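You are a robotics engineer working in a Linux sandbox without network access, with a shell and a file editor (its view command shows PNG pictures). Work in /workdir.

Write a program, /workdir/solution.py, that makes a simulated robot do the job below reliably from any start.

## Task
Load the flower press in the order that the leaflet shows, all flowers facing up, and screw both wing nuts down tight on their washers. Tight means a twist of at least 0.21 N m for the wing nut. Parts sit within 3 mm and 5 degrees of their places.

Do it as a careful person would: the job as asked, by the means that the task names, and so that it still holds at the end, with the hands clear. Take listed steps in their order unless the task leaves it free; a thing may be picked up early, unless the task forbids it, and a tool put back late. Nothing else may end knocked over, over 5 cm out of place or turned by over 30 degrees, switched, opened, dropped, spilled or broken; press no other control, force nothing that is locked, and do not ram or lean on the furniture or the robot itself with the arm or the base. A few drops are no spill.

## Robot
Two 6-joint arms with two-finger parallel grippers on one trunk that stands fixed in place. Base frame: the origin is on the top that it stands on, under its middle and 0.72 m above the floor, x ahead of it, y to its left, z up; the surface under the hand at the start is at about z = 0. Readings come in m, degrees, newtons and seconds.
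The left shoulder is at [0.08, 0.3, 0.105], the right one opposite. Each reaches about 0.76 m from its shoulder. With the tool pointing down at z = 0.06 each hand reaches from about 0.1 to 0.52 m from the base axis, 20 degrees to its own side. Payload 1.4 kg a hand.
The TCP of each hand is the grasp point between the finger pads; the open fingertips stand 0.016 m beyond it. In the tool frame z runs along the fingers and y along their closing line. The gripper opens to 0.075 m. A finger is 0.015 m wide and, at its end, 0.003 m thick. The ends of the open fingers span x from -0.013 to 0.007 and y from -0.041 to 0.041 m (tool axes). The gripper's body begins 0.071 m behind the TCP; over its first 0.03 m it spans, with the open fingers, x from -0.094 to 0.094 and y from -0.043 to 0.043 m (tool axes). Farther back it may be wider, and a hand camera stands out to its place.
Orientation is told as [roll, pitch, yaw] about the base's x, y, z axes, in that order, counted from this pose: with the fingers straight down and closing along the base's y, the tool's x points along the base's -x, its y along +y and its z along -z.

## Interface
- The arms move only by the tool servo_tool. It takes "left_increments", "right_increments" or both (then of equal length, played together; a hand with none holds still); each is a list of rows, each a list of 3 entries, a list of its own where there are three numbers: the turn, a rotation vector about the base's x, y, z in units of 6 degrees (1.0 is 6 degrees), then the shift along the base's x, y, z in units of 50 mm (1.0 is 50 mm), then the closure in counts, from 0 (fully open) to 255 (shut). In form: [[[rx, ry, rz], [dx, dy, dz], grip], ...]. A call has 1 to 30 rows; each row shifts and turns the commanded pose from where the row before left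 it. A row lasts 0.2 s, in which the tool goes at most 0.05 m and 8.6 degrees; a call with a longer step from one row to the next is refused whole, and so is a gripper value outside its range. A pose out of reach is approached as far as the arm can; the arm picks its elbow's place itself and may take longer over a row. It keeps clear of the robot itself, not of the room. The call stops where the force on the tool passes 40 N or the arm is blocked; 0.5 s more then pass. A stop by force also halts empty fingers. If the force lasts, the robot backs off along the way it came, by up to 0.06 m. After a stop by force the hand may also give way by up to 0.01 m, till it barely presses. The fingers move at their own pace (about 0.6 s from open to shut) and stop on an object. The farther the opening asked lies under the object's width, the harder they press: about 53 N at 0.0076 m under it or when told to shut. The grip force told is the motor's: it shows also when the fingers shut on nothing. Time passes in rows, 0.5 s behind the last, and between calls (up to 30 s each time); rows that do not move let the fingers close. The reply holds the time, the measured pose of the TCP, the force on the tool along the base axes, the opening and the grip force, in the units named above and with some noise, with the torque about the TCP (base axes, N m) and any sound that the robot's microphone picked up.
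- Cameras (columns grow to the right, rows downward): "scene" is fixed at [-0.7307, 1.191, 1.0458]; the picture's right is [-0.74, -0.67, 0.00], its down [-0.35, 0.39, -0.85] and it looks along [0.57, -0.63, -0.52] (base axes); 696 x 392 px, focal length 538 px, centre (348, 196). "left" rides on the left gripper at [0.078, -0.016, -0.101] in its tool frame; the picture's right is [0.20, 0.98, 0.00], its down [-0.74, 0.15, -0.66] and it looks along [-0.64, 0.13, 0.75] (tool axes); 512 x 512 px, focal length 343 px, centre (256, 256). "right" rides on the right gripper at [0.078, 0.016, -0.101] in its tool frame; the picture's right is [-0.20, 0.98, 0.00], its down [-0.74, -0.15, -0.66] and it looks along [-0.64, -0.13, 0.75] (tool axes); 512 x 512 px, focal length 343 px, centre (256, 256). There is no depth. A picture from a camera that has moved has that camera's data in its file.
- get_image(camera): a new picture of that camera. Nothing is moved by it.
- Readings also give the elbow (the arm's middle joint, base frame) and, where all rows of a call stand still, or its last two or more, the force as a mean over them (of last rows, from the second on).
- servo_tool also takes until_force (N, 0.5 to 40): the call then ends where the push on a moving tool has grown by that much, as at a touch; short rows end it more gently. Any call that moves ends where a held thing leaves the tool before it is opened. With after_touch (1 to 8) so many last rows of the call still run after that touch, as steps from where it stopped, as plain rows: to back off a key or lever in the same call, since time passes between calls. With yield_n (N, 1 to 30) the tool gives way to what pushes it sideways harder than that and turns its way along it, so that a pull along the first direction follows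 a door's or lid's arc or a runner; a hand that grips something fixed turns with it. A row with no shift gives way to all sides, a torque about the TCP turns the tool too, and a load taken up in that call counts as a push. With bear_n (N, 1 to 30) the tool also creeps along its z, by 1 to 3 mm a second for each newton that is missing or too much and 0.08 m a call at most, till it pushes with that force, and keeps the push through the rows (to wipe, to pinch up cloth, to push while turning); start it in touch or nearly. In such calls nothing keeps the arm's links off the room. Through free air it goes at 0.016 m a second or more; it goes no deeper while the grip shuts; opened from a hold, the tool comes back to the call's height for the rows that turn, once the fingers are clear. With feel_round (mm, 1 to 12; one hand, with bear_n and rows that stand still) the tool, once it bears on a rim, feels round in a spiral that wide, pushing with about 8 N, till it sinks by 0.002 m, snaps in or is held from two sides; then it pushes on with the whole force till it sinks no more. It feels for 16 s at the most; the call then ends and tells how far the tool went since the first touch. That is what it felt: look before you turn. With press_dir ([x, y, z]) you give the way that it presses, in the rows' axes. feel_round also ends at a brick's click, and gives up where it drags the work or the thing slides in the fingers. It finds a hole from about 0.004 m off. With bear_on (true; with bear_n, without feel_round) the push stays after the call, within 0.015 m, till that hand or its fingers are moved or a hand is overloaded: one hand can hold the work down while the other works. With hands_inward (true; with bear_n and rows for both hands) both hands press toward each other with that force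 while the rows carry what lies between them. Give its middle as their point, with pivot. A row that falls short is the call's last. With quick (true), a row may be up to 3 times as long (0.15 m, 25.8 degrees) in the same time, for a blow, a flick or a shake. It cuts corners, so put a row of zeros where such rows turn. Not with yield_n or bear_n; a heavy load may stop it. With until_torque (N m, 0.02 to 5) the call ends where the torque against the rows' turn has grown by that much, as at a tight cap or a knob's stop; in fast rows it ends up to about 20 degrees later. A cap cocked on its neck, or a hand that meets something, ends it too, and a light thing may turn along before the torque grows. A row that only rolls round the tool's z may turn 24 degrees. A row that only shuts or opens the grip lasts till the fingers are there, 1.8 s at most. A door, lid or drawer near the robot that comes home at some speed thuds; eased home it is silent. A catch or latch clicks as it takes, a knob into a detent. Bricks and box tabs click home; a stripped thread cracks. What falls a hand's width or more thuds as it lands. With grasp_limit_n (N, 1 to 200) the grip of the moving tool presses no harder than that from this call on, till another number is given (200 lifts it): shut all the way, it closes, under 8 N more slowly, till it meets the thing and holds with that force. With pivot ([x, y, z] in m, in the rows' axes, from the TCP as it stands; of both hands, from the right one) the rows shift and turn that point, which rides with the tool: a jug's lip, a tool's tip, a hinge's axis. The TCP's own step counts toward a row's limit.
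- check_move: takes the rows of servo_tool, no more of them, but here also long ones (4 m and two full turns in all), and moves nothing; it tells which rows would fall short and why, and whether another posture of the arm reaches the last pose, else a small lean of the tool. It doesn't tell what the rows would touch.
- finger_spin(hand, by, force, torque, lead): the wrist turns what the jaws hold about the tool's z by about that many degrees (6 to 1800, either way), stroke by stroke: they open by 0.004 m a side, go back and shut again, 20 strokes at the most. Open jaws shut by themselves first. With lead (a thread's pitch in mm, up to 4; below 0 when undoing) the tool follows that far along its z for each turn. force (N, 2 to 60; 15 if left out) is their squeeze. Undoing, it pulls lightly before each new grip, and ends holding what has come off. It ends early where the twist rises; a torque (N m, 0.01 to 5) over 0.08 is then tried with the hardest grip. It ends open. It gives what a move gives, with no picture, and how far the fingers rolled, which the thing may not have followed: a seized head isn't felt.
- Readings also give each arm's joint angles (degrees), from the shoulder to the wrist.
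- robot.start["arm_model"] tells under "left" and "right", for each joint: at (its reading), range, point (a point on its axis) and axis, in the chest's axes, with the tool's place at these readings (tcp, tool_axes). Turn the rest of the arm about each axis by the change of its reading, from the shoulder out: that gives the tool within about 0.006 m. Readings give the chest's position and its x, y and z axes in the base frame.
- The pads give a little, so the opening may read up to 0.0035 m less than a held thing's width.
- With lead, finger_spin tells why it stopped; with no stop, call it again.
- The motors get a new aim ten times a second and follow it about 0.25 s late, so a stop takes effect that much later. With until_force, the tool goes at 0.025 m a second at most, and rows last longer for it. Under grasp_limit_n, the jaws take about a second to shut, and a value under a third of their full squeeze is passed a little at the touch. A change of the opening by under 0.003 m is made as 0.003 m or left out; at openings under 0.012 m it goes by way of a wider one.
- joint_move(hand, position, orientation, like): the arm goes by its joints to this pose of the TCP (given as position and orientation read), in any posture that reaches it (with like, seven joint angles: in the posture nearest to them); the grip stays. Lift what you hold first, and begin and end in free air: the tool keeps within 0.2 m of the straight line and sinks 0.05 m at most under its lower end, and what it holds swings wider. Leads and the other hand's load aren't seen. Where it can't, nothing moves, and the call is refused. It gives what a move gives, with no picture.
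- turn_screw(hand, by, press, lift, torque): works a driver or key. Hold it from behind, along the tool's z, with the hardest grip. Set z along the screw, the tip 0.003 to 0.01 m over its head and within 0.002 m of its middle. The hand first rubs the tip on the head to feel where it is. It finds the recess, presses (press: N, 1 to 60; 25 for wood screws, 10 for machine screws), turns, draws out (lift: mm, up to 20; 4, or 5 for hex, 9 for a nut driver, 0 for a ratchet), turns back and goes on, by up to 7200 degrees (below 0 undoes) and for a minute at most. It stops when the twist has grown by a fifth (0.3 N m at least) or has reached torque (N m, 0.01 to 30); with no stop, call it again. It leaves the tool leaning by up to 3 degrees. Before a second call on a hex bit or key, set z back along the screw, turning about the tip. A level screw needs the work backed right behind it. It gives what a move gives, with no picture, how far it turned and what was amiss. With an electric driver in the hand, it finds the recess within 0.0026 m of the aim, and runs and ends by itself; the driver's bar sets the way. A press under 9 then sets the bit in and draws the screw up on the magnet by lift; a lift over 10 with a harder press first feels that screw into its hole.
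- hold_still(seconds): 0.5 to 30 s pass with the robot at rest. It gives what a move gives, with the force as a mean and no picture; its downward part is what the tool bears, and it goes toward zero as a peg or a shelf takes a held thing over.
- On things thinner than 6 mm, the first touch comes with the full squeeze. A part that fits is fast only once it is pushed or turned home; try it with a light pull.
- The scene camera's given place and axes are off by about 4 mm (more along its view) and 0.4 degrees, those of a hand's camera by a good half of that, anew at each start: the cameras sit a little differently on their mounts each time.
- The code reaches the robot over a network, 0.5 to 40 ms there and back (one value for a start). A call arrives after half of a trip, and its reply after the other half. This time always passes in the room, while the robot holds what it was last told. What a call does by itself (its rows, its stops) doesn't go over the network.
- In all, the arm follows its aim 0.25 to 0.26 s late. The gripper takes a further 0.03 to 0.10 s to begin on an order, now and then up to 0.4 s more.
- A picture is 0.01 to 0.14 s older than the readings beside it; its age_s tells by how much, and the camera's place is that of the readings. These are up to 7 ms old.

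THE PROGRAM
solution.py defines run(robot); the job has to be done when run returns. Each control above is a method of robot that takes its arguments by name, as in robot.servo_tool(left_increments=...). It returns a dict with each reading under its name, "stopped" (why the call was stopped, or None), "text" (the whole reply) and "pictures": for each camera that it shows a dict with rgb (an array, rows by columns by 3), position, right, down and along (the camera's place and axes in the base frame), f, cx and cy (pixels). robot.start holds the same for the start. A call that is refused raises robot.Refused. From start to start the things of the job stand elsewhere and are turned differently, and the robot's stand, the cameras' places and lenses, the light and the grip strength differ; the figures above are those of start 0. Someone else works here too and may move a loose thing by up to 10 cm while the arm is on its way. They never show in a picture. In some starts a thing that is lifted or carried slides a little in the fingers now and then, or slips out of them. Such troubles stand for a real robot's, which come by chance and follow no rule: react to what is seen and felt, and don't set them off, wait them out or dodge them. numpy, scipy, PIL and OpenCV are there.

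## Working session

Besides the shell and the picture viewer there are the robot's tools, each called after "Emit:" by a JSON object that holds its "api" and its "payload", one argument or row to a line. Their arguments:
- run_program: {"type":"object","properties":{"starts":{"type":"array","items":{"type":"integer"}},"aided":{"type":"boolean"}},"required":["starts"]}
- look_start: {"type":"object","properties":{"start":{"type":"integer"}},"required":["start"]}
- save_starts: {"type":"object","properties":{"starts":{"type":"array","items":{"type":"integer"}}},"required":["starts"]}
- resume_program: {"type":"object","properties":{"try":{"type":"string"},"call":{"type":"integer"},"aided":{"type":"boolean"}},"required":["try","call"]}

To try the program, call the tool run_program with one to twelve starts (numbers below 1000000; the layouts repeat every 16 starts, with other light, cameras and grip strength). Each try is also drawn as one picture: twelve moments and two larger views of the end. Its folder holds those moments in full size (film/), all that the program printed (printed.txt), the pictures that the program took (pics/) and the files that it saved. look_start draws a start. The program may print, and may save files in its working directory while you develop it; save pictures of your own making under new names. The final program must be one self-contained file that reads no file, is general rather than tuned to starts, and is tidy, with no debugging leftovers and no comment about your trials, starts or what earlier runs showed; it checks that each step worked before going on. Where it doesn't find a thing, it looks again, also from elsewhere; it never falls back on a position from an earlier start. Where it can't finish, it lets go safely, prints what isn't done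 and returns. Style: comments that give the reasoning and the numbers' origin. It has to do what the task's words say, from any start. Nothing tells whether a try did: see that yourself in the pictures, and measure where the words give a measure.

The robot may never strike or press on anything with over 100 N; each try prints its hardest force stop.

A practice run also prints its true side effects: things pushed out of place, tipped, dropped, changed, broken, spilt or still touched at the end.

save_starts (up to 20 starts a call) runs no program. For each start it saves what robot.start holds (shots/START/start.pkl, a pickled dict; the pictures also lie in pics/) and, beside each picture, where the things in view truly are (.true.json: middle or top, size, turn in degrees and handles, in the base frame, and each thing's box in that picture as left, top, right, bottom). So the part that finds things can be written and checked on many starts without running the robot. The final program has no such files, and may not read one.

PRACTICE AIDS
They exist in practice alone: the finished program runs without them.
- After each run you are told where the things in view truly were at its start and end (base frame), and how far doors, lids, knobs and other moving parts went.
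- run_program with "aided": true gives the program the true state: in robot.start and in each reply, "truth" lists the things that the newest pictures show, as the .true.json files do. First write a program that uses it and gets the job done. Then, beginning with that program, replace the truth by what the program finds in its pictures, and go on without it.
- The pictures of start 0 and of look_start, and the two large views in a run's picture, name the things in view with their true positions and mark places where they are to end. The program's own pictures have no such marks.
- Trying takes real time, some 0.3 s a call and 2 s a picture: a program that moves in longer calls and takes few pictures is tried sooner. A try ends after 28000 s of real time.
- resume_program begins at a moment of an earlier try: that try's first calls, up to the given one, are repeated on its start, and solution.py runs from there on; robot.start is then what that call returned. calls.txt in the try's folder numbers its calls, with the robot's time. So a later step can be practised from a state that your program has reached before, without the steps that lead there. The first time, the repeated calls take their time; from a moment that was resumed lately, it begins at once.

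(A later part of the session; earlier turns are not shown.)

View /workdir/runs/052_start215/film.png

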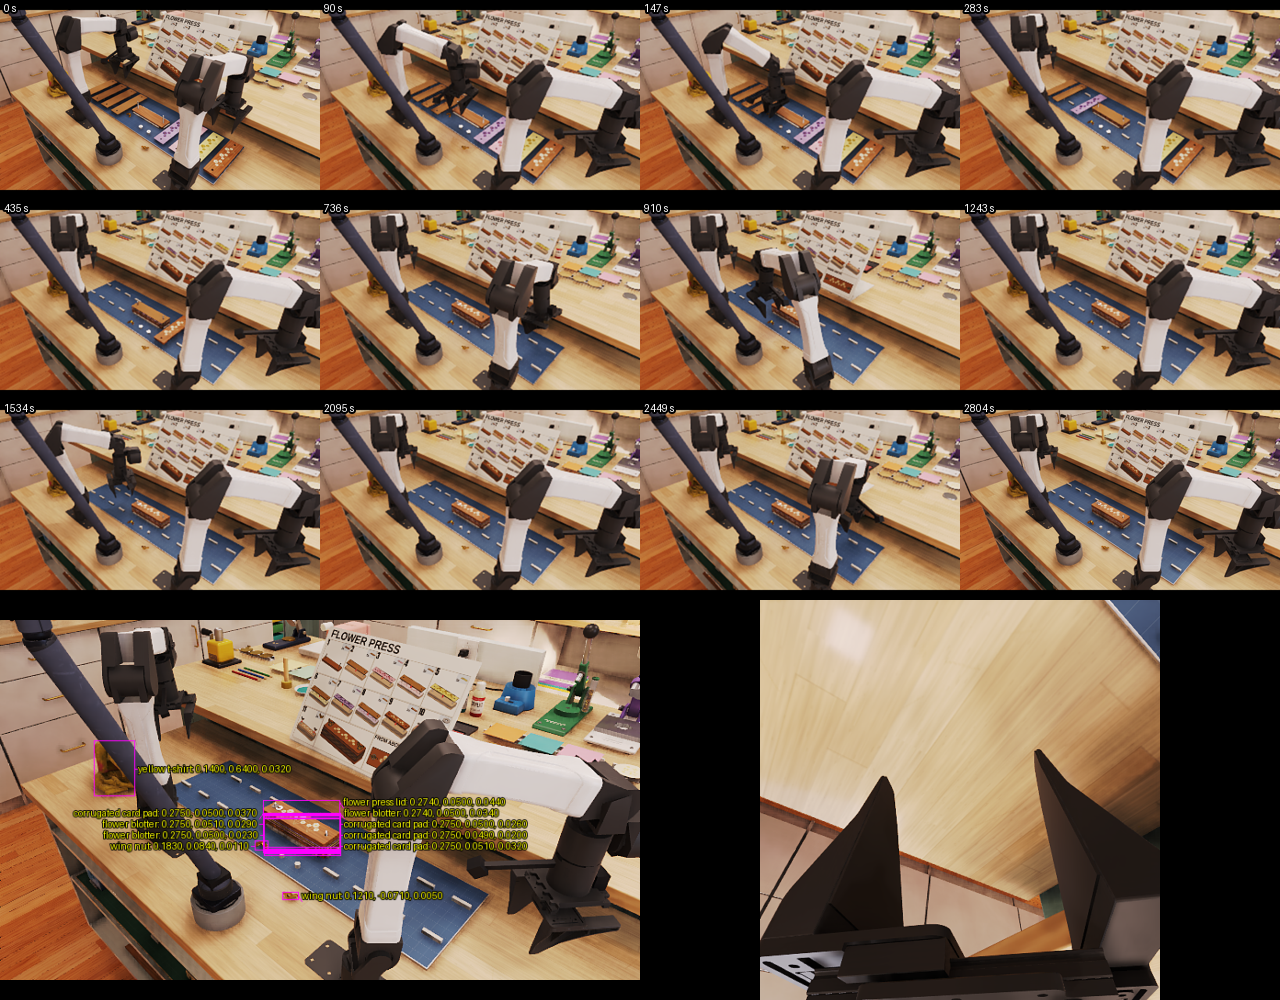

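View /workdir/runs/052_start218/film.png

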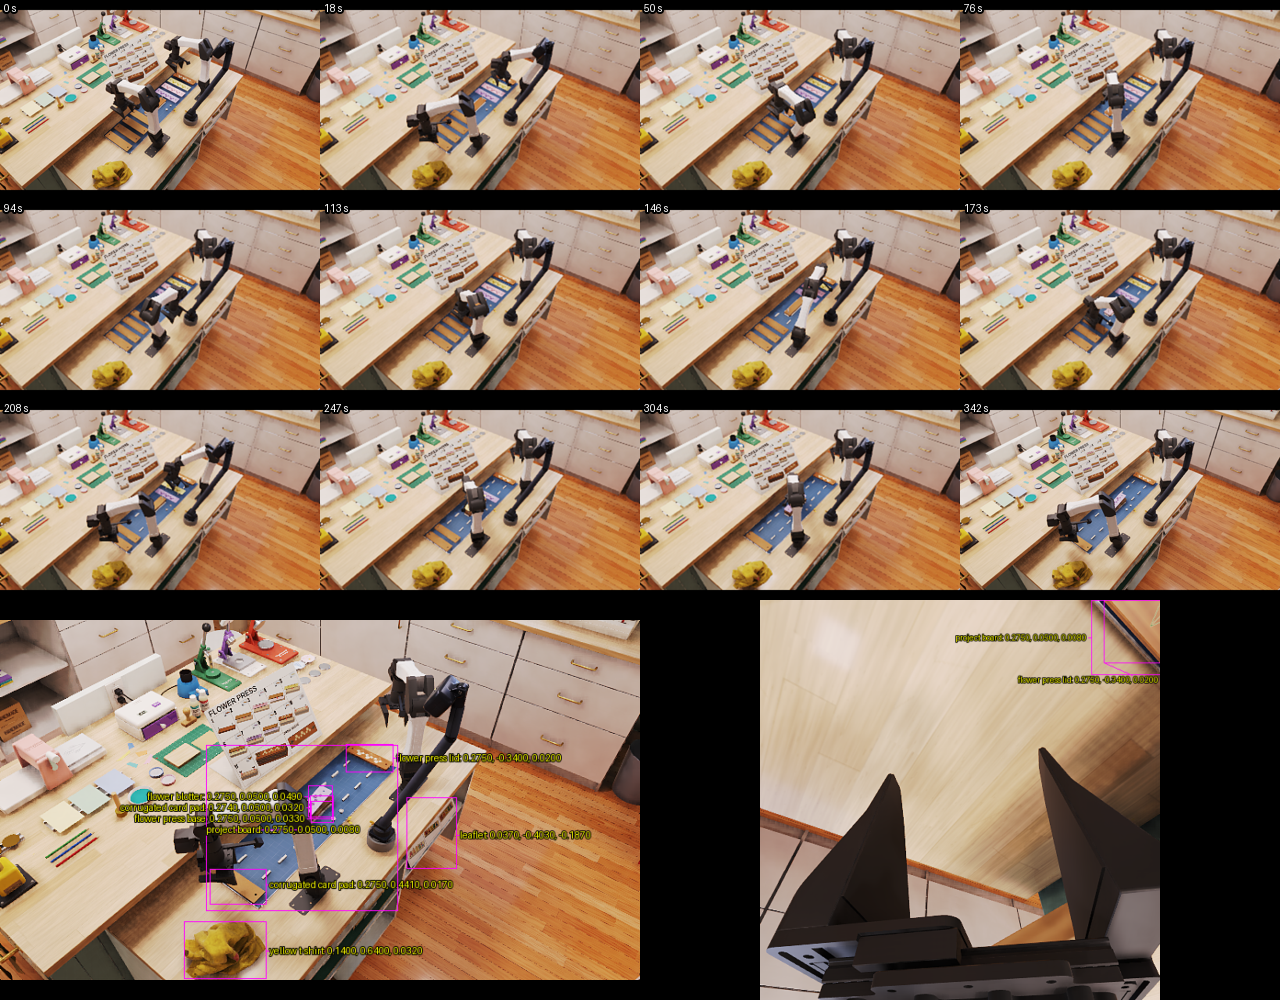

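```bash
cd /workdir/dev; wc -l p*.py; cat p7_press.py
```

```text
   115 p1_geom.py
   227 p2_view.py
   224 p3_shape.py
    60 p3r_read.py
   449 p4_arm.py
   186 p5_parts.py
   232 p5s_find.py
   440 p6_job.py
   503 p7_press.py
  2436 total


# ---------------------------------------------------------------------------
# The job
# ---------------------------------------------------------------------------

TRIES = 8                        # of each step
# From where the leaflet is read: x, y, z, yaw and pitch for the left arm, mirrored for the right.
READING = ((0.02, 0.20, 0.39, -30, 62), (0.00, 0.20, 0.39, -45, 62), (-0.03, 0.20, 0.35, -15, 70),
           (-0.03, 0.15, 0.35, -35, 70))

# The job asks for 0.21 N m. The twist is felt to about 0.05 N m, and the fingers stay on the wings up to 0.45.
TIGHT = 0.33
SQUEEZE_PER_TWIST = 40           # N per N m: the wings pry the fingers apart, which tells the twist a second time
FORK = 0.015                     # the fingers' opening beside the hub, which is 13.8 mm across
FORK_LAG = 31                    # degrees that they then turn before their edges meet the wings
STROKE = 195                     # degrees: half a turn of the nut, and a run-up
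PITCH = 1 * MM                   # of the thread
LOADED_TOP = 0.050               # of the lid on the whole stack


class Job(Workplace):
    def persist(self, what, step, done):
        """Repeats a step until a look shows that it has worked."""
        for _ in range(TRIES):
            try:
                step()
            except FAILURES as failure:
                self.recover(failure)
            if done():
                self.stray = None
                debug('DONE', what, self.main.reply['time_s'])
                return
        raise Trouble(f"{what} has failed {TRIES} times")

    def survey(self):
        for arm in (self.helper, self.main):
            for view in self.calibrate(arm):
                self.note(view, "pad", [RAIL_TOP + 3 * MM])
        view = self.stack_view = self.press_view()
        base = Fit(SHEET, shift(0, 0, BASE_TOP) @ self.press, [view], (0, 0, 1, 2 * MM, 2 * MM, 0), (8, 6, 4, 2.5))
        self.press = shift(0, 0, -BASE_TOP) @ base.pose
        self.measure_press(view)

    def read_order(self):
        """The layers as the leaflet shows them, from the bottom up."""
        for arm in (self.main, self.helper):
            self.use(arm).rise()
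            arm.swing(0)
            order = None
            for x, y, z, yaw, pitch in READING:
                goal = tool_pose((x, y * arm.side, z), yaw * arm.side, pitch)
                if order is None and arm.room(goal) > JOINT_MARGIN:
                    arm.move(goal)
                    order = read_leaflet(arm.look())
            arm.swing(0)
            if order:
                return order
        raise Trouble("the leaflet can't be read")

    # -- strips and washers --------------------------------------------------

    def enter_bolts(self, seat, depth):
        """Brings the held part, which is to end at seat, onto the bolts until their tips are depth into it."""
        arm, part = self.main, self.main.load
        holes = carry(seat, part.holes)

        def at(height):
            return shift(0, 0, BOLT_TOP + height - holes[0, 2]) @ seat @ inverse(part.in_hand)

        def entered():
            now = carry(self.track(arm), part.holes)
            debug('entered', (now - holes)[:, :2].ravel() * 1e3, (now[:, 2] - BOLT_TOP) * 1e3)
            return np.abs(now - holes)[:, :2].max(), now[:, 2].max() < BOLT_TOP - depth / 2

        arm.travel(at(8 * MM))
        for _ in range(6):
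            self.track(arm)
            arm.settle(at(2 * MM), carry(part.in_hand, part.holes), 0.6 * MM, 1.2 * MM)
            arm.move(at(-depth), 0.02)
            aside, deep = entered()
            if aside < 1.5 * MM and not deep:
                arm.move(at(-depth - MM), 0.02)
                aside, deep = entered()
            if aside < 3 * MM and deep:
                return
            arm.move(at(6 * MM), 0.03)
        raise Trouble(f"the {part.name} does not go onto the bolts")

    def slide_down(self, seat):
        """Lowers the held part along the bolts until the fingertips all but touch the stack, and lets go."""
        arm, part = self.main, self.main.load
        goal = seat @ inverse(part.in_hand)
        lowest = carry(goal, np.vstack(finger_shape(part.width, [(0, 2)]).pieces))[:, 2].min()
        gap, start = max(self.top - lowest, 0) + MM, arm.pose[2, 3] - goal[2, 3]
        # In one long move the hand would stray sideways by 2 mm, more than the holes' clearance.
        for height in np.linspace(start, gap, max(int((start - gap) / 0.012), 0) + 2)[1:]:
            arm.move(shift(0, 0, height) @ goal, 0.05)
        self.release(arm)

    def lies_on_stack(self, strip, seat, view):
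        """Whether a picture shows a strip's face and outline at seat, with both bolts standing out of it.
        Under glare the base's wood looks as smooth as a pad, so the top must also differ from what it was."""
        if same_face(view, self.stack_view, shift(0, 0, self.top) @ self.press):
            debug('placed', strip.name, 'same face')
            return False
        fit = Fit(strip.shape, seat, [view], [0.1, 0.1, 1, MM, MM, 0.2 * MM], (4, 2.5, 1.5))
        bolts = [self.fit_bolts(view, seat[2, 3], [side]).support for side in (-1, 1)]
        debug('placed', strip.name, sp(inverse(seat) @ fit.pose), round(fit.support, 2), print_on(view, fit.pose)[0], np.array(bolts))
        return fit.support > 0.36 and min(bolts) > 0.25 and print_on(view, fit.pose)[0] == strip.name

    def add_layer(self, name):
        model, let_go = Strip(name), False

        def seat():
            return shift(0, 0, self.top + model.thickness) @ self.press

        def step():
            nonlocal let_go
            let_go, strip = False, self.find(name)
            self.take(strip)
            if strip.in_hand[1, 1] < 0:   # it could only be taken the other way round
                strip.in_hand = strip.in_hand @ turn(EZ, 180)
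            self.enter_bolts(seat(), 4.5 * MM)
            self.slide_down(seat())
            let_go = True

        def done():
            # One that has slipped out can have fallen onto both bolts only from right above them.
            if not let_go and np.linalg.norm((self.hint - seat()[:3, 3])[:2]) > 0.03:
                return False
            for aside in (0, 0.04, -0.04)[:3 if let_go else 2]:
                view = self.press_view(aside)
                if self.lies_on_stack(model, seat(), view):
                    self.top, self.stack_view = self.top + model.thickness, view
                    self.measure_press(view)
                    return True
            if let_go:
                self.stray, self.hint = name, np.zeros(3)
            return False

        self.hint = np.zeros(3)
        self.persist(f"laying the {name}", step, done)
        self.left[name] -= 1

    def add_washer(self, side):
        model = Washer()

        def step():
            washer = self.find("washer")
            self.take(washer)
            held = tool_pose(np.zeros(3), -90 * self.main.side) @ washer.in_hand
            seat = shift(self.bolt(side)[:2], self.top + washer.thickness) @ turn(EZ, heading(held[:3, 0]))
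            self.enter_bolts(seat, 3.5 * MM)
            self.slide_down(seat)

        def done():
            view, seat = self.press_view(), shift(self.bolt(side)[:2], self.top + model.thickness)
            fit = Fit(Shape(WASHER.pieces), seat, [view], [1, 1, 0, MM, MM, MM])
            debug('washer', sp(inverse(seat) @ fit.pose), round(fit.support, 2))
            self.measure_press(view)
            model.pose = fit.pose
            return fit.support > 0.45 and apart(seat, fit.pose) < 4 * MM

        self.turn_to(side)
        self.hint = self.bolt(side) - 0.1 * EX
        self.persist("putting a washer on", step, done)
        self.fitted.append(model)
        self.left["washer"] -= 1

    # -- wing nuts -----------------------------------------------------------

    def study(self, nut):
        """One picture leaves it open which way a nut lies, so it is looked at from two sides, or three."""
        spot, views, relief = carry(nut.pose, HUB_HEIGHT * EZ), [], self.relief(loose=[])
        best = None
        while len(views) < 3 and (best is None or best.support < 0.5):
            view = self.look_at(spot, views, CARRY_HEIGHT)
            if view is None:
                break
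            views.append(view)
            if len(views) > 1:
                found = [other for view in views for other in find_nuts(view, relief, spot[2], views, spot)
                         if not self.on_press(other)]
                again = nut.refit(views, nut.ROUGH)
                if again.support > 0.45:
                    found.append(Nut().seen(again, view))
                best = max(found, key=lambda other: other.support, default=best)
                debug('study', len(views), [(round(o.tilt), round(float(o.support), 2)) for o in found], sp((best or nut).pose)[3:], round((best or nut).wings))
        if best is None:
            self.mistaken.append(shift(spot))
            raise Lost(nut, "does not show where it was believed to be")
        nut.pose, nut.support, nut.sure = best.pose, best.support, True
        if nut.tilt < 20:
            nut.pose = shift(nut.pose[:3, 3]) @ turn(EZ, nut.wings)
        resting = nut.resting(nut.pose, relief)
        debug('studied', round(nut.tilt), round(np.degrees(nut.pose[2, 0])), (resting - nut.pose)[2, 3] * 1e3)
        if apart(resting, nut.pose) < 2 * MM:
            nut.pose = resting

    def stand_up(self, arm, nut, side):
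        """Has an arm set a lying nut down on the lid, where the main arm reaches it, on the rim of its seat
        and as nearly upright as the hand can hold it there. Returns whether it found a way to."""
        def tipped(spot, tilt, yaw):
            rim = HUB_RADIUS * abs(np.sin(np.radians(tilt)))
            return shift(spot[:2], self.top + rim + 0.5 * MM) @ turn(EZ, yaw) @ turn(EX, tilt)

        nut.grip = self.choose(arm, nut, nut.useful_grips(nut.pose))
        if nut.grip is None:
            return False
        relief = self.relief(without=nut)
        in_hand = inverse(nut.grip.tool(relief)) @ nut.pose
        spots = [self.bolt(share * side) for share in (0.45, 0, -0.45)]
        spots = spots[:1] + [spot for spot in spots[1:] if self.main.distance(spot) < UPRIGHT_REACH - 0.02]
        # Where a nut was lost from sight, it may still stand.
        spots = [spot for spot in spots if not self.doubted(shift(spot))] or spots
        way = min((1, -1), key=lambda way: (tipped(spots[0], 30 * way, 0) @ inverse(in_hand))[2, 2])
        yaws = sorted(range(-180, 180, 15), key=lambda yaw: abs(wrap(yaw - nut.wings)))
        places = [tipped(spot, tilt * way, yaw) for tilt in range(15, 41, 5) for spot in spots for yaw in yaws]
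        place = self.first_place(arm, nut, in_hand, places, relief)
        if place is None:
            return False
        debug('upright at', round(angle_between(place[:3, 2], EZ)), round(tool_yaw(place @ inverse(in_hand))), place[:2, 3] * 1e3)
        self.pick(arm, nut.grip)
        self.lay(arm, self.first_place(arm, nut, nut.in_hand, [place] + places, relief, place))
        nut.pose = shift(nut.pose[:2, 3], self.top) @ turn(EZ, nut.wings)
        return True

    def bring_nut_nearer(self, nut):
        """Has either arm move a nut to a place from which the main arm can take it by the wings,
        even if it falls 8 mm and 12 degrees off."""
        def suits(place):
            middle, tilt = carry(place, HUB_HEIGHT * EZ), 0 if nut.tilt < 20 else Nut.TILTS[0]
            wings = heading(np.cross(EZ, place[:3, 2]) if tilt else place[:3, 0])
            poses = (nut.resting(shift(middle) @ turn(EZ, wings + 12 * by) @ shift(0, 8 * MM * off, 0)
                                 @ turn(EX, tilt) @ shift(0, 0, -HUB_HEIGHT), relief)
                     for by, off in ((0, 0), (-1, -1), (1, 1), (-1, 1), (1, -1)))
            return all(self.suits_main(nut.useful_grips(pose), pose, relief) for pose in poses)

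        relief = self.relief(without=nut, loose=self.known("wing nut"), top=LOADED_TOP)   # as it will be by then
        if not any(self.move_part(arm, nut, suits) for arm in self.nearest(nut.pose[:3, 3])):
            self.mistaken.append(nut.pose)
            raise Lost(nut, "lies where neither hand gets at it")

    def make_room(self):
        """The stack would hem in a nut that lies close beside the press, so such a one is moved beforehand."""
        self.hint = -0.1 * EX
        self.search("wing nut", 2)
        self.loose = [part for part in self.loose if part.sure]
        for nut in self.known("wing nut"):
            try:
                if (np.abs(carry(inverse(self.press), nut.pose[:3, 3])[:2]) < [0.15, 0.075]).all():
                    self.study(nut)
                    if not any(self.choose(arm, nut, nut.useful_grips(nut.pose), LOADED_TOP, [4 * MM])
                               for arm in self.nearest(nut.pose[:3, 3])):
                        self.bring_nut_nearer(nut)
            except Trouble as trouble:
                self.recover(trouble)
        self.loose = [part for part in self.loose if not isinstance(part, Nut) or part.support > 0.5]
        self.stray, self.mistaken = None, []

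    def take_nut(self, side):
        """Ends with a nut upright between the fingers. The nuts lie on their sides, and the hand can't
        lean far enough to take one like that and screw it on, so it is first stood up on the lid."""
        for _ in range(5):
            nut = self.find("wing nut")
            self.study(nut)
            if nut.tilt < 20:
                grip = self.choose(self.main, nut, nut.useful_grips(nut.pose))
                if grip:
                    self.pick(self.main, grip)
                    return nut
            elif any(self.stand_up(arm, nut, side) for arm in self.nearest(nut.pose[:3, 3])):
                continue
            self.bring_nut_nearer(nut)
        raise Trouble("the wing nut does not come to stand upright")

    def fork(self, side, height, yaw):
        """The hand over a nut whose seat is at height, with the fingers' edges equally far from the bolt."""
        return tool_pose([*self.bolt(side)[:2], height + 3.5 * MM + TIP], yaw) @ shift(3 * MM, 0, 0)

    def stroke_start(self, side):
        """The yaw from which the wrist can make a whole stroke, with the camera on the robot's side."""
        def possible(start):
            return all(self.main.room(self.fork(side, height, start - back)) > JOINT_MARGIN + 2
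                       for back in (0, STROKE / 2, STROKE + 12) for height in (BOLT_TOP + 0.01, self.top))

        start = next(filter(possible, sorted(range(0, 210, 3), key=lambda start: abs(start - STROKE / 2))), None)
        if start is None:
            raise Trouble("the wrist has too little room at the bolt")
        return start

    def stroke(self, poses, start, degrees, **options):
        """Turns clockwise through poses(yaw), 7.4 degrees a row after a gentle first one."""
        turns = np.linspace(min(3.5, degrees / 3), degrees, max(int(np.ceil((degrees - 3.5) / 7.4)) + 1, 3))
        return self.main.follow([poses(start - turned) for turned in [*turns, degrees]], **options)

    def seen_on_bolt(self, side, nut, stands):
        """Whether the nut shows squarely on the bolt from these poses of the hand. With its axis known, one
        picture tells its height. Two also tell the axis, which shifts as the base turns in its cradle."""
        def best_of(heights, yaws, offsets):
            guesses = [shift(self.bolt(side)[:2] + off[:2], height) @ turn(EZ, yaw)
                       for off in offsets for height in heights for yaw in yaws]
            return best_fit(NUT, guesses, views, (0, 0, 8, play, play, MM), (6, 4, 2.5, 1.5), 0.5)

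        views, play, middle, fits = [], 1.5 * MM if len(stands) > 1 else 0.2 * MM, np.zeros((1, 3)), []
        self.main.aim_opening(MAX_OPENING)
        for stand in stands:
            self.main.travel(stand)
            views.append(self.main.look())
        if nut.pose is not None:
            yaws = nut.wings + np.array([0, -8, 8])
            fits.append(best_of(nut.pose[2, 3] + np.array([0, -MM, MM]), yaws, middle))
            if fits[0].support < 0.4 and len(views) > 1:
                around = np.vstack([ring(radius * MM, 0, count=8) for radius in (2.5, 5)])
                fits.append(best_of([nut.pose[2, 3]], yaws, around))
        if max((fit.support for fit in fits), default=0) < 0.4:
            fits.append(best_of(np.linspace(self.top + WASHER_THICKNESS, BOLT_TOP, 4), range(0, 180, 12), middle))
        best = max(fits, key=lambda fit: fit.support)
        # A bare bolt has up to 0.26 of support and no brass. A nut has 0.3 and a quarter at least, in deep shadow.
        brass = max(Brass(view, best.pose[2, 3] + HUB_HEIGHT).share(best.pose) for view in views)
        along, across, _ = carry(inverse(self.press), best.pose[:3, 3]) - side * HOLE_SPAN * EX
        debug('on bolt', round(best.pose[2, 3] * 1e3, 1), round(heading(best.pose[:3, 0])), [round(float(f.support), 2) for f in fits], 'expected', nut.pose is not None and (round(nut.pose[2, 3] * 1e3, 1), round(nut.wings)), round(brass, 2), np.array([along, across]) * 1e3)
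        if best.support < (0.25 if brass > 0.12 else 0.4):
            return False
        # The pictures tell a place to about a millimetre, so near the one that was expected they count by half.
        lower = 0 if nut.pose is None else best.pose[2, 3] - nut.pose[2, 3]
        nut.pose = shift(0, 0, -lower / 2 * (abs(lower) < 2.5 * MM)) @ best.pose
        share = 0.5 if np.hypot(along, across) < 1.5 * MM else 1
        self.press = (self.press @ shift(share * along, share * across / 2, 0)
                      @ turn(EZ, np.degrees(side * share * across / (2 * HOLE_SPAN))))
        return True

    def start_thread(self, side, start):
        """Sets an upright nut on a bolt's tip and gives it half a turn under a light push."""
        def at(height, yaw=start):
            wings = heading((tool_pose(np.zeros(3), yaw) @ nut.in_hand)[:3, 0])
            return shift(self.bolt(side)[:2], BOLT_TOP + height) @ turn(EZ, wings) @ inverse(nut.in_hand)

        arm, nut = self.main, self.take_nut(side)
        # Brass shows poorly against the lid's wood, so its place in the hand is measured over the mat.
        arm.travel(tool_pose((0, 0.16 * arm.side, CARRY_HEIGHT), start - 90))
        self.track(arm)
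        arm.travel(at(0.012) @ shift(-0.012, 0, 0))   # a little aside, so that it does not hide the bolt
        self.measure_press(arm.look(), [side])
        arm.move(at(6 * MM), 0.05)
        arm.settle(at(1.5 * MM), carry(nut.in_hand, nut.holes), 0.5 * MM, MM)
        # It sinks 1.5 mm onto the tapered tip. The arm is soft: aiming 4 mm lower pushes with about 10 N.
        for height in (-1.5 * MM, -4 * MM):
            arm.move(at(height), 0.02)
        debug('on tip', (carry(arm.pose @ nut.in_hand, np.zeros(3)) - self.bolt(side)) * 1e3, arm.force)
        self.stroke(lambda yaw: at(-5.5 * MM, yaw), start, 180)
        debug('turned', (carry(arm.pose @ nut.in_hand, np.zeros(3)) - self.bolt(side)) * 1e3, arm.force, arm.torque)
        arm.move(arm.pose, 0.02)
        nut.pose, arm.load = arm.pose @ nut.in_hand, None
        arm.set_opening(MAX_OPENING)
        return nut

    def twist(self):
        """What the wrist's motors feel about the upright, in N m, friction included."""
        self.main.send([self.main.aim] * 2)
        return self.main.torque[2]

    def tighten(self, side, nut, yaw, end, felt):
        """Goes on with a stroke in small steps until the twist is TIGHT or the hold gives. Returns its last yaw."""
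        def poses(yaw):
            return self.fork(side, self.top + WASHER_THICKNESS, yaw)

        arm, peak, sink = self.main, 0, 0
        while True:
            by_wrist = np.mean(felt[-2:]) - np.median(nut.free_twists or [0.11])
            twist, off = (by_wrist + arm.squeeze / SQUEEZE_PER_TWIST) / 2, (arm.pose - poses(yaw))[:3, 3]
            debug('  twist', round(yaw), round(by_wrist, 2), arm.squeeze, arm.opening, off * 1e3)
            # Off the bolt's axis both readings mislead. A hand that climbs, or a twist that falls, is about to slip.
            if twist > 0.15 and (np.linalg.norm(off[:2]) > 3 * MM or off[2] > 2.5 * MM) or twist < peak - 0.08:
                return yaw
            nut.tight = twist > TIGHT
            if nut.tight or yaw < end - 8 or arm.opening > FORK + 4.5 * MM:
                return yaw
            # A finger's slanted back rides up on its wing, so the hand aims lower by as much.
            peak, sink = max(peak, twist), np.clip(sink + off[2] / 2, 0, 3 * MM)
            self.stroke(lambda yaw: shift(0, 0, -sink) @ poses(yaw), yaw, 4)
            felt, yaw = felt + [self.twist()], yaw - 4

    def fork_stroke(self, side, nut, start):
        """Gripping the wing tips, the fingers slip at 0.3 N m. So they straddle the hub like a fork and
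        push the wings round with their edges, for half a turn or until the nut is tight."""
        def poses(yaw):
            return self.fork(side, max(nut.pose[2, 3] - PITCH / 4, self.top + WASHER_THICKNESS), yaw)

        def first_yaw():
            # Closing 15 degrees short of the wings, the fingers can't press on a nut that is already tight.
            return min(start, start + 8 - (start + 8 - (nut.wings - FORK_LAG + 15)) % 180)

        arm, end = self.main, start - STROKE
        opposite = max((start, end), key=lambda yaw: abs(yaw - first_yaw()))
        if not self.seen_on_bolt(side, nut, [poses(opposite), poses(first_yaw())]) and not nut.threaded:
            raise Lost(nut, "is not on its bolt")
        if abs(wrap(first_yaw() - tool_yaw(arm.pose))) > 20:
            return
        yaw = first = first_yaw()
        arm.settle(poses(first), [[0, side * 0.01, TIP] for side in (-1, 1)], level=0.9 * MM, tries=4)
        blocked = arm.set_opening(FORK, grasp_limit_n=HARDEST)
        debug('forked', arm.opening, arm.squeeze, blocked)
        if not blocked and arm.opening < FORK + 3 * MM and arm.squeeze < 8:
            stopped = self.stroke(poses, first, first - end, until_torque=0.15)
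            felt, yaw = [self.twist()], first + wrap(tool_yaw(arm.pose) - first + 100) - 100
            debug('stroke', round(first), round(yaw), stopped, arm.torque, arm.squeeze, arm.opening, arm.force)
            if stopped or arm.squeeze > 0.08 * SQUEEZE_PER_TWIST:
                yaw = self.tighten(side, nut, yaw, end, felt)
            else:
                nut.free_twists += felt
        turned = max(wrap(nut.wings - FORK_LAG - first + 15, 180) - 15 + first - yaw, 0)
        nut.pose = nut.pose @ shift(0, 0, -PITCH * turned / 360) @ turn(EZ, -turned)
        arm.set_opening(MAX_OPENING)

    def screw_down(self, side, nut, start):
        """It has 5 mm of thread to go: ten strokes, and two or three to tighten."""
        for _ in range(20):
            self.fork_stroke(side, nut, start)
            if nut.tight and nut.pose[2, 3] > self.top + WASHER_THICKNESS + 3 * MM:
                nut.tight = False
                raise Trouble("the wing nut sticks before it is down on its washer")
            if nut.tight:
                return
        raise Trouble("the wing nut does not come tight")

    def add_nut(self, side):
        def step():
            nonlocal nut
            self.use(self.main)
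            if not nut.threaded and not self.seen_on_bolt(side, nut, [self.fork(side, BOLT_TOP + 0.01, start)]):
                nut = self.start_thread(side, start)
            self.screw_down(side, nut, start)

        self.turn_to(side)
        nut, start = Nut(), self.stroke_start(side)
        debug('start', self.main.hand, start)
        self.hint = self.bolt(side) * 0.5 - 0.11 * EX
        self.persist("screwing a wing nut on", step, lambda: nut.tight)
        self.fitted.append(nut)
        self.left["wing nut"] -= 1
        return nut

    def prove_nut(self, side, nut):
        """Tries a nut once more with a fresh hold. Drawing the second one down may have eased the first."""
        self.turn_to(side)
        self.use(self.main)
        nut.tight = False
        self.persist("tightening a wing nut again", lambda: self.screw_down(side, nut, self.stroke_start(side)),
                     lambda: nut.tight)

    def work(self):
        self.survey()
        order = self.read_order()
        self.make_room()
        checkpoint(self, 'read')
        for name in order:
            self.add_layer(name)
        checkpoint(self, 'lid')
        for side in (-1, 1):
            self.add_washer(side)
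        checkpoint(self, 'washers')
        first = self.add_nut(1)
        checkpoint(self, 'nut')
        self.prove_nut(-1, self.add_nut(-1))
        self.prove_nut(1, first)

    def withdraw(self):
        """Leaves both hands empty, raised and away from the press."""
        for arm in sorted(self.arms, key=lambda arm: arm is not self.active):
            for step in (self.put_down, self.open_hand, self.park):
                try:
                    step(arm)
                except Trouble as trouble:
                    print(f"While the {arm.hand} arm withdrew, {trouble}.")

    def put_down(self, arm):
        """With no free place for a held part, it is lowered to just above what lies under it."""
        if arm.load:
            place = arm.load.resting(arm.pose @ arm.load.in_hand, self.relief(), 2 * MM)
            arm.move(place @ inverse(arm.load.in_hand), 0.05)

    @staticmethod
    def open_hand(arm):
        arm.load = None
        arm.set_opening(MAX_OPENING)


def run(robot):
    job = None
    try:
        job = Job(robot)
        job.work()
        print("The press is loaded as the leaflet shows, and both wing nuts are tight.")
    except FAILURES as failure:
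        print(f"Not finished: {failure}.")
        if job is None:
            print("Nothing has been fitted.")
        elif any(job.left.values()):
            print("Still to be fitted:", ", ".join(f"{count} x {name}" for name, count in job.left.items() if count))
    if job:
        job.withdraw()
```

```bash
cd /workdir/dev; cat p6_job.py
```

```text
# ---------------------------------------------------------------------------
# The workplace: what is where, and taking and laying down any part
# ---------------------------------------------------------------------------

# Where an arm first looks at the mat: x, y, z, yaw and pitch for the left one, mirrored for the right.
# The postures differ widely, so that each joint's error shows, and together they cover the arm's racks.
TOUR = ((-0.04, 0.10, 0.12, -45, 10), (-0.05, 0.20, 0.13, -5, 10), (-0.06, 0.33, 0.13, -10, 10),
        (-0.04, 0.27, 0.11, -60, 10), (-0.07, 0.24, 0.11, 25, 15), (0.00, 0.14, 0.11, -95, 10),
        (-0.04, 0.15, 0.10, -130, 0), (-0.02, 0.38, 0.11, -40, 20))
TABLE_EDGE = (MAT_HALF[0], 0.145)   # x and z: the raised table with the leaflet begins right behind the mat
WRIST_MIDDLE, WRIST_RADIUS = (-0.044, 0, -0.166), 0.095   # in the tool's frame; the radius takes in its motors
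STRIPS = {"pad": 4, **dict.fromkeys(BLOTTERS, 1), "lid": 1}   # how many of each the kit has


class Workplace:
    def __init__(self, robot):
        mat = find_mat(View(robot.start["pictures"]["scene"]))
        if mat is None:
            mat = find_mat(View(robot.get_image(camera="scene")["pictures"]["scene"]))
        if mat is None:
            raise Trouble("the mat with the press does not show")
        self.arms = [Arm(robot, hand, mat) for hand in ("left", "right")]
        # The nearer arm works at the press. The other one brings it what it can't reach.
        self.main, self.helper = self.arms[::1 if mat[1, 3] >= 0 else -1]
        self.active = None
        self.press = turn(EZ, -90 * self.main.side)   # x along it, away from the main arm
        self.top = BASE_TOP          # of the stack
        self.stack_view = None       # the picture in which it was last found right
        self.fitted = []             # the washers and nuts that are on the bolts
        self.loose = []              # the parts that lie about, as far as they are known
        self.left = dict(STRIPS, **{"washer": 2, "wing nut": 2})   # how many are still to be fitted
        self.hint = np.zeros(3)      # where a part was last lost
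        self.stray = None            # its name, until it has been looked for
        self.mistaken = []           # poses at which a closer look found nothing

    # -- room ----------------------------------------------------------------

    def use(self, arm):
        """Only one arm works at a time. The other waits, swung outward."""
        if arm is not self.active:
            self.park(self.arms[arm is self.arms[0]])
            self.active = arm
        return arm

    def turn_to(self, side):
        """Washers and nuts need an upright hand, so each bolt is served by the nearer arm."""
        self.main, self.helper = sorted(self.arms, key=lambda arm: arm.distance(self.bolt(side)))

    def nearest(self, spot):
        """The arms by their distance from a spot. Changing arms is worth 0.1 m."""
        return sorted(self.arms, key=lambda arm: arm.distance(spot) - 0.1 * (arm is self.active))

    @staticmethod
    def park(arm):
        if arm.fixes:
            arm.rise()
        arm.swing(45)

    def relief(self, without=None, loose=None, top=None):
        """What stands on the table, or would with these loose parts and this height of the stack.
        The hand itself never goes over the raised table."""
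        loose = self.loose if loose is None else loose
        things = [block(0, 0, *MAT_HALF, MAT_TOP), block(TABLE_EDGE[0] + 0.3, 0, 0.3, 0.7, 1.0)]
        things += [block(x, y, 0.003, 0.023, RAIL_TOP) for x in (-0.055, 0.055) for y in RAIL_ROWS]
        things += [ring(5 * MM, PEDESTAL_TOP) + [x, y, 0] for x, y in PEDESTALS]
        things += [carry(self.press, points) for points in (
            block(0, 0, 0.106, 0.034, BASE_TOP), block(0, 0, HALF_LENGTH, 0.028, top or self.top),
            ring(3 * MM, BOLT_TOP, -HOLE_SPAN), ring(3 * MM, BOLT_TOP, HOLE_SPAN))]
        # The robot's own mast, in three steps, and each arm's foot, with a berth for the hand's body, on its plate.
        own = [ring(0.052, 0.047), ring(0.045, 0.093), ring(0.030, 1.0)]
        own += [points + arm.kin.points[0] * [1, 1, 0] for arm in self.arms for points in (
            ring(0.045, 0.15), block(0, 0, 0.025, 0.115, 0.05), block(0, 0, 0.04, 0.1, 0.005))]
        base = max(self.arms, key=lambda arm: len(arm.fixes)).base
        things += [carry(base, points) for points in own]
        return Relief(things + [part.corners() for part in self.fitted + loose if part is not without])

    @staticmethod
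    def fits(arm, tool, hand, relief, margin=JOINT_MARGIN):
        """Whether the hand gets down to a pose, clear of its joints' ends and of things."""
        if tool is None or any(apart(tool, pose) < 0.03 for pose in arm.barred):
            return False
        if np.linalg.norm(np.maximum((carry(tool, WRIST_MIDDLE)[::2] - TABLE_EDGE) * [-1, 1], 0)) < WRIST_RADIUS:
            return False
        if arm.room(tool) < margin:
            return False
        way = arm.way_up(tool)[::-1] + [tool]
        passed = [between(a, b, share) for a, b in zip(way, way[1:]) for share in (0, 0.25, 0.5, 0.75, 1)]
        return (min(relief.clearance(pose, hand) for pose in passed) > -0.1 * MM
                and min(arm.room(pose) for pose in way) > margin)

    def can_go(self, arm, tool, hand, relief):
        """Likewise, and clear of the robot itself."""
        return self.fits(arm, tool, hand, relief) and self.use(arm).follows(arm.way_up(tool)[::-1] + [tool])

    # -- looking -------------------------------------------------------------

    def calibrate(self, arm):
        """Looks at the mat from each posture of the tour, and again until the arm's model has twice
        foretold where the grid would show to a third of a square. Returns the pictures."""
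        views, foretold, relief = [], 0, self.relief()
        self.use(arm)
        for count, (x, y, z, yaw, pitch) in enumerate(TOUR * 2):
            if foretold >= 2 and count >= len(TOUR):
                break
            goal = tool_pose((x, y * arm.side, z), yaw * arm.side, pitch)
            if self.can_go(arm, goal, OPEN_HAND, relief):
                arm.move(goal)
                view = arm.look(afresh=foretold < 2)
                if view.surprise is not None:
                    foretold += len(arm.fixes) > 2 and np.linalg.norm(view.surprise[3:]) < GRID / 3
                    views.append(view)
        if foretold < 2:
            raise Trouble(f"the {arm.hand} camera does not find its place over the mat")
        return views

    def look_at(self, spot, unlike=(), height=CARRY_HEIGHT + 5 * MM):
        """A picture of a spot from as near as may be, not from the side of the pictures in unlike."""
        relief = self.relief()
        for arm in self.nearest(spot):
            options = []
            for yaw in range(-180, 180, 30):
                # The spot shows above the fingers or, if need be, off to one side or between them.
                for right, down, cost in ((0, -0.42, 0), (-0.37, -0.4, 70), (0.37, -0.4, 70), (0, -0.12, 110)):
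                    tool = tool_pose((0, 0, height), yaw, 10)
                    camera = tool @ arm.camera
                    ray = camera[:3, :3] @ [right, down, 1]
                    tool = shift((spot - camera[:3, 3] - ray * (spot[2] - camera[2, 3]) / ray[2])) @ tool
                    if arm.distance(tool[:3, 3]) > FOLDED_REACH and all(
                            angle_between(ray * [1, 1, 0], (spot - view.eye) * [1, 1, 0]) > 55 for view in unlike):
                        options.append((cost + abs(wrap(yaw - tool_yaw(arm.pose))) / 2, tool))
            for _, tool in sorted(options, key=lambda option: option[0]):
                if self.can_go(arm, tool, OPEN_HAND, relief):
                    arm.aim_opening(MAX_OPENING)
                    arm.travel(tool)
                    view = arm.look()
                    for part in self.fitted:   # or it might be taken for a loose one that lies farther off
                        view.clear &= ~grown(part.shape.mask(view, part.pose), 5)
                    return view
        return None

    def on_press(self, part):
        """Whether a sighting is of something that has been fitted, or of the press's own base.
        A loose strip can hang on one bolt by a hole. It can't hang on both, or be pierced elsewhere."""
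        if not isinstance(part, Strip):
            x, y, z = np.abs(carry(inverse(self.press), part.corners().mean(0)))
            return (x < 0.108 and y < 0.036 and z < self.top
                    or any(other.name == part.name and other.is_at(part.pose) for other in self.fitted))
        normal, holes = part.pose[:3, 2], 0
        for side in (-1, 1):
            height = (part.pose[:3, 3] - self.bolt(side)) @ normal / normal[2]
            x, y, _ = np.abs(carry(inverse(part.pose), self.bolt(side) + height * EZ))
            if height < BOLT_TOP - 6 * MM and x < HALF_LENGTH and y < part.width / 2:
                holes += 1 if np.hypot(x - HOLE_SPAN, y) < 6 * MM else 2
        return holes > 1

    def note(self, view, name, heights):
        """Adds what a picture shows of one kind of part to what is known. The better sighting counts."""
        finder = {"washer": find_washers, "wing nut": find_nuts}.get(name, find_strips)
        relief = self.relief(loose=[])
        for part in (part for height in heights for part in finder(view, relief, height)):
            same = [other for other in self.loose if other.name == part.name and (
                other.is_at(part.pose) or STRIPS.get(part.name) == 1) or type(other) is type(part) and apart(
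                other.pose, part.pose) < 8 * MM]
            debug('note', part.name, sp(part.pose), round(part.support, 2), round(part.merit), len(same), self.on_press(part))
            if self.left[part.name] and not self.on_press(part) and all(
                    (part.sure, part.merit) > (other.sure, other.merit) for other in same):
                self.loose = [other for other in self.loose if other not in same] + [part]

    def doubted(self, pose):
        return sum(np.linalg.norm(pose[:2, 3] - other[:2, 3]) < 0.012 for other in self.mistaken)

    def known(self, name):
        """The loose parts of a name: the likeliest first, then those nearest to where one was last."""
        return sorted((part for part in self.loose if part.name == name), key=lambda part: (
            2 * self.doubted(part.pose) + (part.support < 0.5 or not part.sure),
            np.linalg.norm(part.pose[:2, 3] - self.hint[:2])))

    def search(self, name, count):
        """Looks over the table until count parts of a name are known: outward from where a part was last,
        first the near spots, these again from another side, then likewise the far ones."""
        xs = (-0.03, -0.16) if name in STRIPS else (-0.11, -0.21, 0.04)
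        spots = sorted(((x, y, 0.01) for x in xs for y in np.arange(-0.45, 0.46, 0.15)),
                       key=lambda spot: np.linalg.norm(spot - self.hint))
        near, far, earlier = [(*self.hint[:2], 0.01)] + spots[:4], spots[4:], {}
        for spot in near * 2 + far * 2:
            if sum(part.sure and not self.doubted(part.pose) for part in self.known(name)) >= count:
                break
            view = self.look_at(np.array(spot), earlier.get(spot, ()), 0.125 if name in STRIPS else 0.105)
            if view is not None:
                earlier[spot] = [view]
                # What fell near the press may lie on top of it.
                on_stack = np.linalg.norm(spot) < 0.2 and self.top > 0.025
                self.note(view, name, [0.014, self.top + 4 * MM] if on_stack else [0.014])

    def find(self, name):
        """A loose part of this name. One that has gone astray is looked for first: it may lie on others."""
        stray, self.stray = self.stray, None
        if stray:
            self.search(stray, min(len(self.known(stray)) + 1, self.left[stray]))
        if stray != name:
            self.search(name, 1)
        if not self.known(name):
            raise Trouble(f"no {name} is to be found")
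        return self.known(name)[0]

    def forget(self, part):
        self.loose = [other for other in self.loose if other is not part]
        self.hint = part.pose[:3, 3]

    def fit_bolts(self, view, foot, sides=(-1, 1)):
        """The press's pose, fitted to what shows of its bolts above the height foot."""
        return Fit(bolts_shape(foot + MM, sides), self.press, [view], [0, 0, 0.5, 1.5 * MM, 1.5 * MM, 0],
                   (6, 4, 3, 2, 1.5),
                   ignore=lambda points, pixels, view: ~view.shows(pixels) | (points[:, 2] < foot + 1.5 * MM))

    def measure_press(self, view, sides=(-1, 1)):
        """The base has a millimetre or two of play in its cradle, so the bolts are measured again and again."""
        fit = self.fit_bolts(view, self.top + 2 * MM * bool(self.fitted), sides)
        debug('press', sp(fit.pose), round(fit.support, 2), [(carry(fit.pose, [s * HOLE_SPAN, 0, 0]) - self.bolt(s))[:2] * 1e3 for s in sides])
        if fit.support > 0.4:
            self.press = fit.pose

    def bolt(self, side):
        return carry(self.press, [side * HOLE_SPAN, 0, 0])

    def press_view(self, aside=0.0):
        """A picture along the press, with both bolts in it."""
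        arm = self.use(self.main)
        arm.aim_opening(max(arm.opening, 0.06))   # or the fingers would hide the nearer one
        arm.travel(tool_pose((aside / 4, 0.05 * arm.side, 0.1), (300 * aside - 90) * arm.side, 10))
        return arm.look()

    # -- taking and laying down ----------------------------------------------

    def choose(self, arm, part, grips, top=None, slacks=(2 * MM, 0)):
        """The first of these grips that the arm can make, or None. Those come first that leave the fingers
        room even if the part turns out to lie a little off."""
        relief, grips = self.relief(without=part, top=top), list(grips)
        for slack in slacks:
            for grip in grips:
                if (all(grip.tool(relief, shift(off) @ part.pose) is not None for off in ring(slack, 0, count=4))
                        and self.can_go(arm, grip.tool(relief), grip.hand, relief)):
                    debug('grip', arm.hand, part.name, grip.exact, grip.pitch, grip.roll, round(tool_yaw(grip.tool(relief))), grip.tool(relief)[:3, 3] * 1e3, round(arm.room(grip.tool(relief))), slack)
                    return grip
        return None

    def straddle(self, arm, grip):
        """Brings the open fingers down beside a part. Someone may move it meanwhile, so it is looked at
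        from just above, and again when the fingers are down."""
        part, relief = grip.part, self.relief(without=grip.part)
        self.use(arm).aim_opening(grip.opening)
        goal, down = grip.tool(relief), False
        for _ in range(8):
            # Fingertips that rub on the table can't be steered, so they touch it only at the very end.
            lift = max(2.5 * MM - relief.clearance(goal, grip.hand), 0) if down else HOVER
            if down:
                arm.move(shift(0, 0, lift) @ goal, 0.05)
                arm.settle(shift(0, 0, lift) @ goal, level=MM, height=0.6 * MM, tries=5)
            else:
                arm.travel(shift(0, 0, lift) @ goal)
            view = arm.look()
            fit = Fit(part.shape, part.pose, [view], part.spread, part.reaches) if down else part.refit([view])
            debug('down' if down else 'hover', part.name, sp(fit.pose), round(fit.support, 2), show(twist_between(part.pose, fit.pose)), show(twist_between(shift(0, 0, lift) @ goal, arm.pose)), arm.force)
            if down:
                down = fit.support > 0.6 * part.support and np.linalg.norm((fit.pose - part.pose)[:3, 3]) < 4 * MM
                if down and np.linalg.norm((arm.pose - goal)[:2, 3]) < 1.8 * MM:
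                    # A lying nut offers a millimetre or two to grip, so the fingertips are set on the table: 7 to 10 N.
                    touch = isinstance(part, Nut) and part.tilt > 20 and relief.clearance(goal, grip.tips) < 0.2 * MM
                    if lift > 0.5 * MM:
                        arm.move(shift(0, 0, -2 * MM * touch) @ goal, 0.03)
                    return
                continue
            if (fit.support < min(0.35, 0.7 * part.support)
                    or isinstance(part, Strip) and not is_strip(part.name, view, fit)):
                self.mistaken.append(part.pose)
                raise Lost(part, "is not where it was seen")
            # Two fits of the same part differ by up to 0.7 mm, which must not rule out the grip that was chosen.
            before, goal = goal, grip.tool(relief, part.seen(fit, view).pose, 0.7 * MM)
            if goal is None:
                raise Lost(part, "lies with no room for the fingers")
            down = apart(before, goal) < 8 * MM
        raise Trouble(f"the fingers don't get beside the {part.name}")

    def pick(self, arm, grip):
        """Grips a part and lifts it."""
        part = grip.part
        self.straddle(arm, grip)
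        arm.set_opening(0, grasp_limit_n=grip.squeeze)
        if not grip.exact:   # a light grip may only be wedged on a slanted face; a hard one seats the part
            arm.send([arm.aim] * 2, grasp_limit_n=HARDEST)
        debug('closed', arm.opening, arm.squeeze, arm.force)
        if not (arm.holds and grip.widths[0] < arm.opening < grip.widths[1]):
            arm.set_opening(grip.opening)
            raise Lost(part, f"was missed by the {arm.hand} hand")
        part.in_hand = inverse(arm.pose) @ part.pose
        if grip.exact:
            # While it still rests on something, its height is known, and so its place in the hand shows best.
            view = arm.look()
            fit = Fit(part.shape, part.pose, [view], [0.5, 0.5, part.spread[2], 2 * MM, 2 * MM, 0.3 * MM], part.reaches)
            debug('gripped', sp(inverse(part.pose) @ fit.pose), round(fit.support, 2), sp(inverse(view.tool) @ fit.pose))
            part.in_hand = inverse(view.tool) @ fit.pose
        arm.load, part.grip = part, grip
        self.forget(part)
        arm.rise()

    def track(self, arm, needed=True):
        """Measures afresh how the part lies in the hand, since it may have slid. Returns its true pose."""
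        part, view = arm.load, arm.look()
        guess = view.tool @ part.in_hand
        fit = Fit(part.shape, guess, [view], [0.3] * 3 + [0.2 * MM] * 3, (2.5, 1.5))
        # What slips mostly turns about the line between the fingertips.
        pivot, line = carry(view.tool, (TIP - 4 * MM) * EZ), view.tool[:3, 1]
        guesses = [shift(z * MM * view.tool[:3, 2] + x * MM * view.tool[:3, 0]) @ turn(line, tilt, pivot) @ guess
                   for tilt in (0, -4, 4, -9, 9, -15, 15) for x, z in ((0, 0), (0, 3), (-5, 0), (5, 0))]
        loose = best_fit(part.shape, guesses, [view], part.slip, (8, 6, 4, 2.5, 1.5), 0.52, axes=guess[:3, :3])
        debug('track', sp(loose.pose), 'slip', sp(inverse(guess) @ loose.pose), round(loose.support, 2), round(fit.support, 2))
        if loose.support > fit.support + 0.05:
            fit = loose
        if fit.support > 0.33:
            part.in_hand = inverse(view.tool) @ fit.pose
        elif needed:
            raise Trouble(f"the {part.name} does not show in the {arm.hand} hand")
        return view.tool @ part.in_hand

    def release(self, arm):
        part, arm.load = arm.load, None
        arm.set_opening(part.grip.opening)
        arm.rise()

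    def first_place(self, arm, part, in_hand, places, relief, otherwise=None):
        """The first of these poses of a part to which the arm can bring it."""
        return next((place for place in places
                     if self.can_go(arm, place @ inverse(in_hand), part.grip.hand, relief)), otherwise)

    def lay(self, arm, place):
        """Sets the held part down at a pose."""
        part = arm.load
        arm.travel(shift(0, 0, HOVER) @ place @ inverse(part.in_hand))
        if isinstance(part, Strip):
            self.track(arm, needed=False)
        goal = place @ inverse(part.in_hand)
        goal = shift(0, 0, max(0, -self.relief().clearance(goal, part.grip.hand))) @ goal
        arm.move(shift(0, 0, 4 * MM) @ goal, 0.05)
        arm.move(goal, 0.03)
        arm.settle(goal, level=2 * MM, height=0.8 * MM, tries=3)
        part.pose, part.support = place, 1.0
        self.loose.append(part)
        self.hint = place[:3, 3]
        self.release(arm)

    def free_places(self, part, pose):
        """Poses in which a part that lay at pose could be laid down, the nearest to the press first:
        level on an empty rack for a strip, else as it lay, turned any way, on a bare part of the mat."""
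        relief = self.relief(without=None if isinstance(part, Strip) else part)   # a strip is to change its rack
        if isinstance(part, Strip):
            way = turn(EZ, 180 * (pose[0, 0] < 0))
            # A little farther from the press than the racks' middles, so that a finger fits in between.
            places = [shift(0, row + 3 * MM * np.sign(row), RAIL_TOP + part.thickness) @ way
                      for row in sorted(RAIL_ROWS, key=abs)]
            return [shift(0, 0, MM) @ place for place in places
                    if part.resting(place, relief)[2, 3] < place[2, 3] + MM]
        spots = sorted(((x, y, 0) for x in (-0.085, 0, 0.08) for y in np.arange(-0.28, 0.281, 0.035)),
                       key=lambda spot: np.hypot(spot[0] + 0.05, spot[1]))
        disc = np.vstack([ring(radius * MM, 0) for radius in range(0, 27, 3)])
        return (part.resting(shift(spot) @ turn(EZ, yaw) @ shift(-pose[:3, 3]) @ pose, relief, MM)
                for spot in spots if relief.under(disc + spot).max() < MAT_TOP + MM
                for yaw in sorted(range(-180, 180, 30), key=abs))

    def move_part(self, arm, part, suits):
        """Has an arm lay a part down at a free place that suits. Returns whether it found a way to."""
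        grip = self.choose(arm, part, part.grips())
        if grip is None:
            return False
        relief, part.grip = self.relief(without=part), grip
        place = self.first_place(arm, part, inverse(grip.tool(relief)) @ part.pose,
                                 filter(suits, self.free_places(part, part.pose)), relief)
        if place is None:
            return False
        debug('move to', sp(place))
        self.pick(arm, grip)
        self.lay(arm, place)
        return True

    def suits_main(self, grips, place, relief):
        """Whether the main arm could take a part from a place by one of these grips, with room to spare."""
        return any(self.fits(self.main, grip.tool(relief, place), grip.hand, relief, 2 * JOINT_MARGIN)
                   for grip in grips)

    def clear_away(self, strip):
        """Moves a strip that is in the way to an empty rack."""
        if not any(self.move_part(arm, strip, lambda place: True) for arm in (self.main, self.helper)):
            raise Lost(strip, "is in the way, and neither hand gets at it")

    def take(self, part):
        """Takes a strip or a washer with the main arm. If it can't get at it, the other arm brings it nearer."""
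        def suits(place):
            return self.suits_main(usual, place, self.relief(without=part))

        for other in [other for other in self.loose if isinstance(other, Strip) and other is not part]:
            if other.lies_on(part.pose) or other.lies_on(self.press):
                self.clear_away(other)
        grips = part.grips()
        usual = grips[:len(grips) // 2]
        grip = self.choose(self.main, part, usual)
        if grip is None:
            if not self.move_part(self.helper, part, suits):
                # The only racks that both arms reach may be taken by strips that are needed later.
                nearest = sorted((other for other in self.loose if isinstance(other, Strip)
                                  and other.pose[1, 3] * self.main.side < 0), key=lambda other: abs(other.pose[1, 3]))
                if nearest and nearest[0] is not part and self.move_part(
                        self.main, nearest[0], lambda place: place[1, 3] * self.main.side > 0):
                    self.move_part(self.helper, part, suits)
            grip = self.choose(self.main, part, part.grips())
        if grip is None:
            raise Lost(part, "lies where neither hand gets at it")
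        self.pick(self.main, grip)

    def recover(self, trouble):
        """After a failed step: nothing in the hands, and the working arm up and out of the way."""
        print(f"Trying again: {trouble}.")
        debug('RECOVER', trouble)
        if isinstance(trouble, Lost):
            self.forget(trouble.part)
            self.stray = trouble.part.name
        arm = self.active
        try:
            if arm.squeeze > 1.0 and not arm.load:
                arm.set_opening(arm.opening + FINGER_ROOM)
            arm.rise()
            if arm.load:
                part = arm.load
                lying = arm.pose @ part.in_hand
                place = self.first_place(arm, part, part.in_hand, self.free_places(part, lying), self.relief())
                if place is None:
                    raise Trouble(f"there is no place for the {part.name}")
                self.lay(arm, place)
        except Lost as lost:
            self.recover(lost)
```

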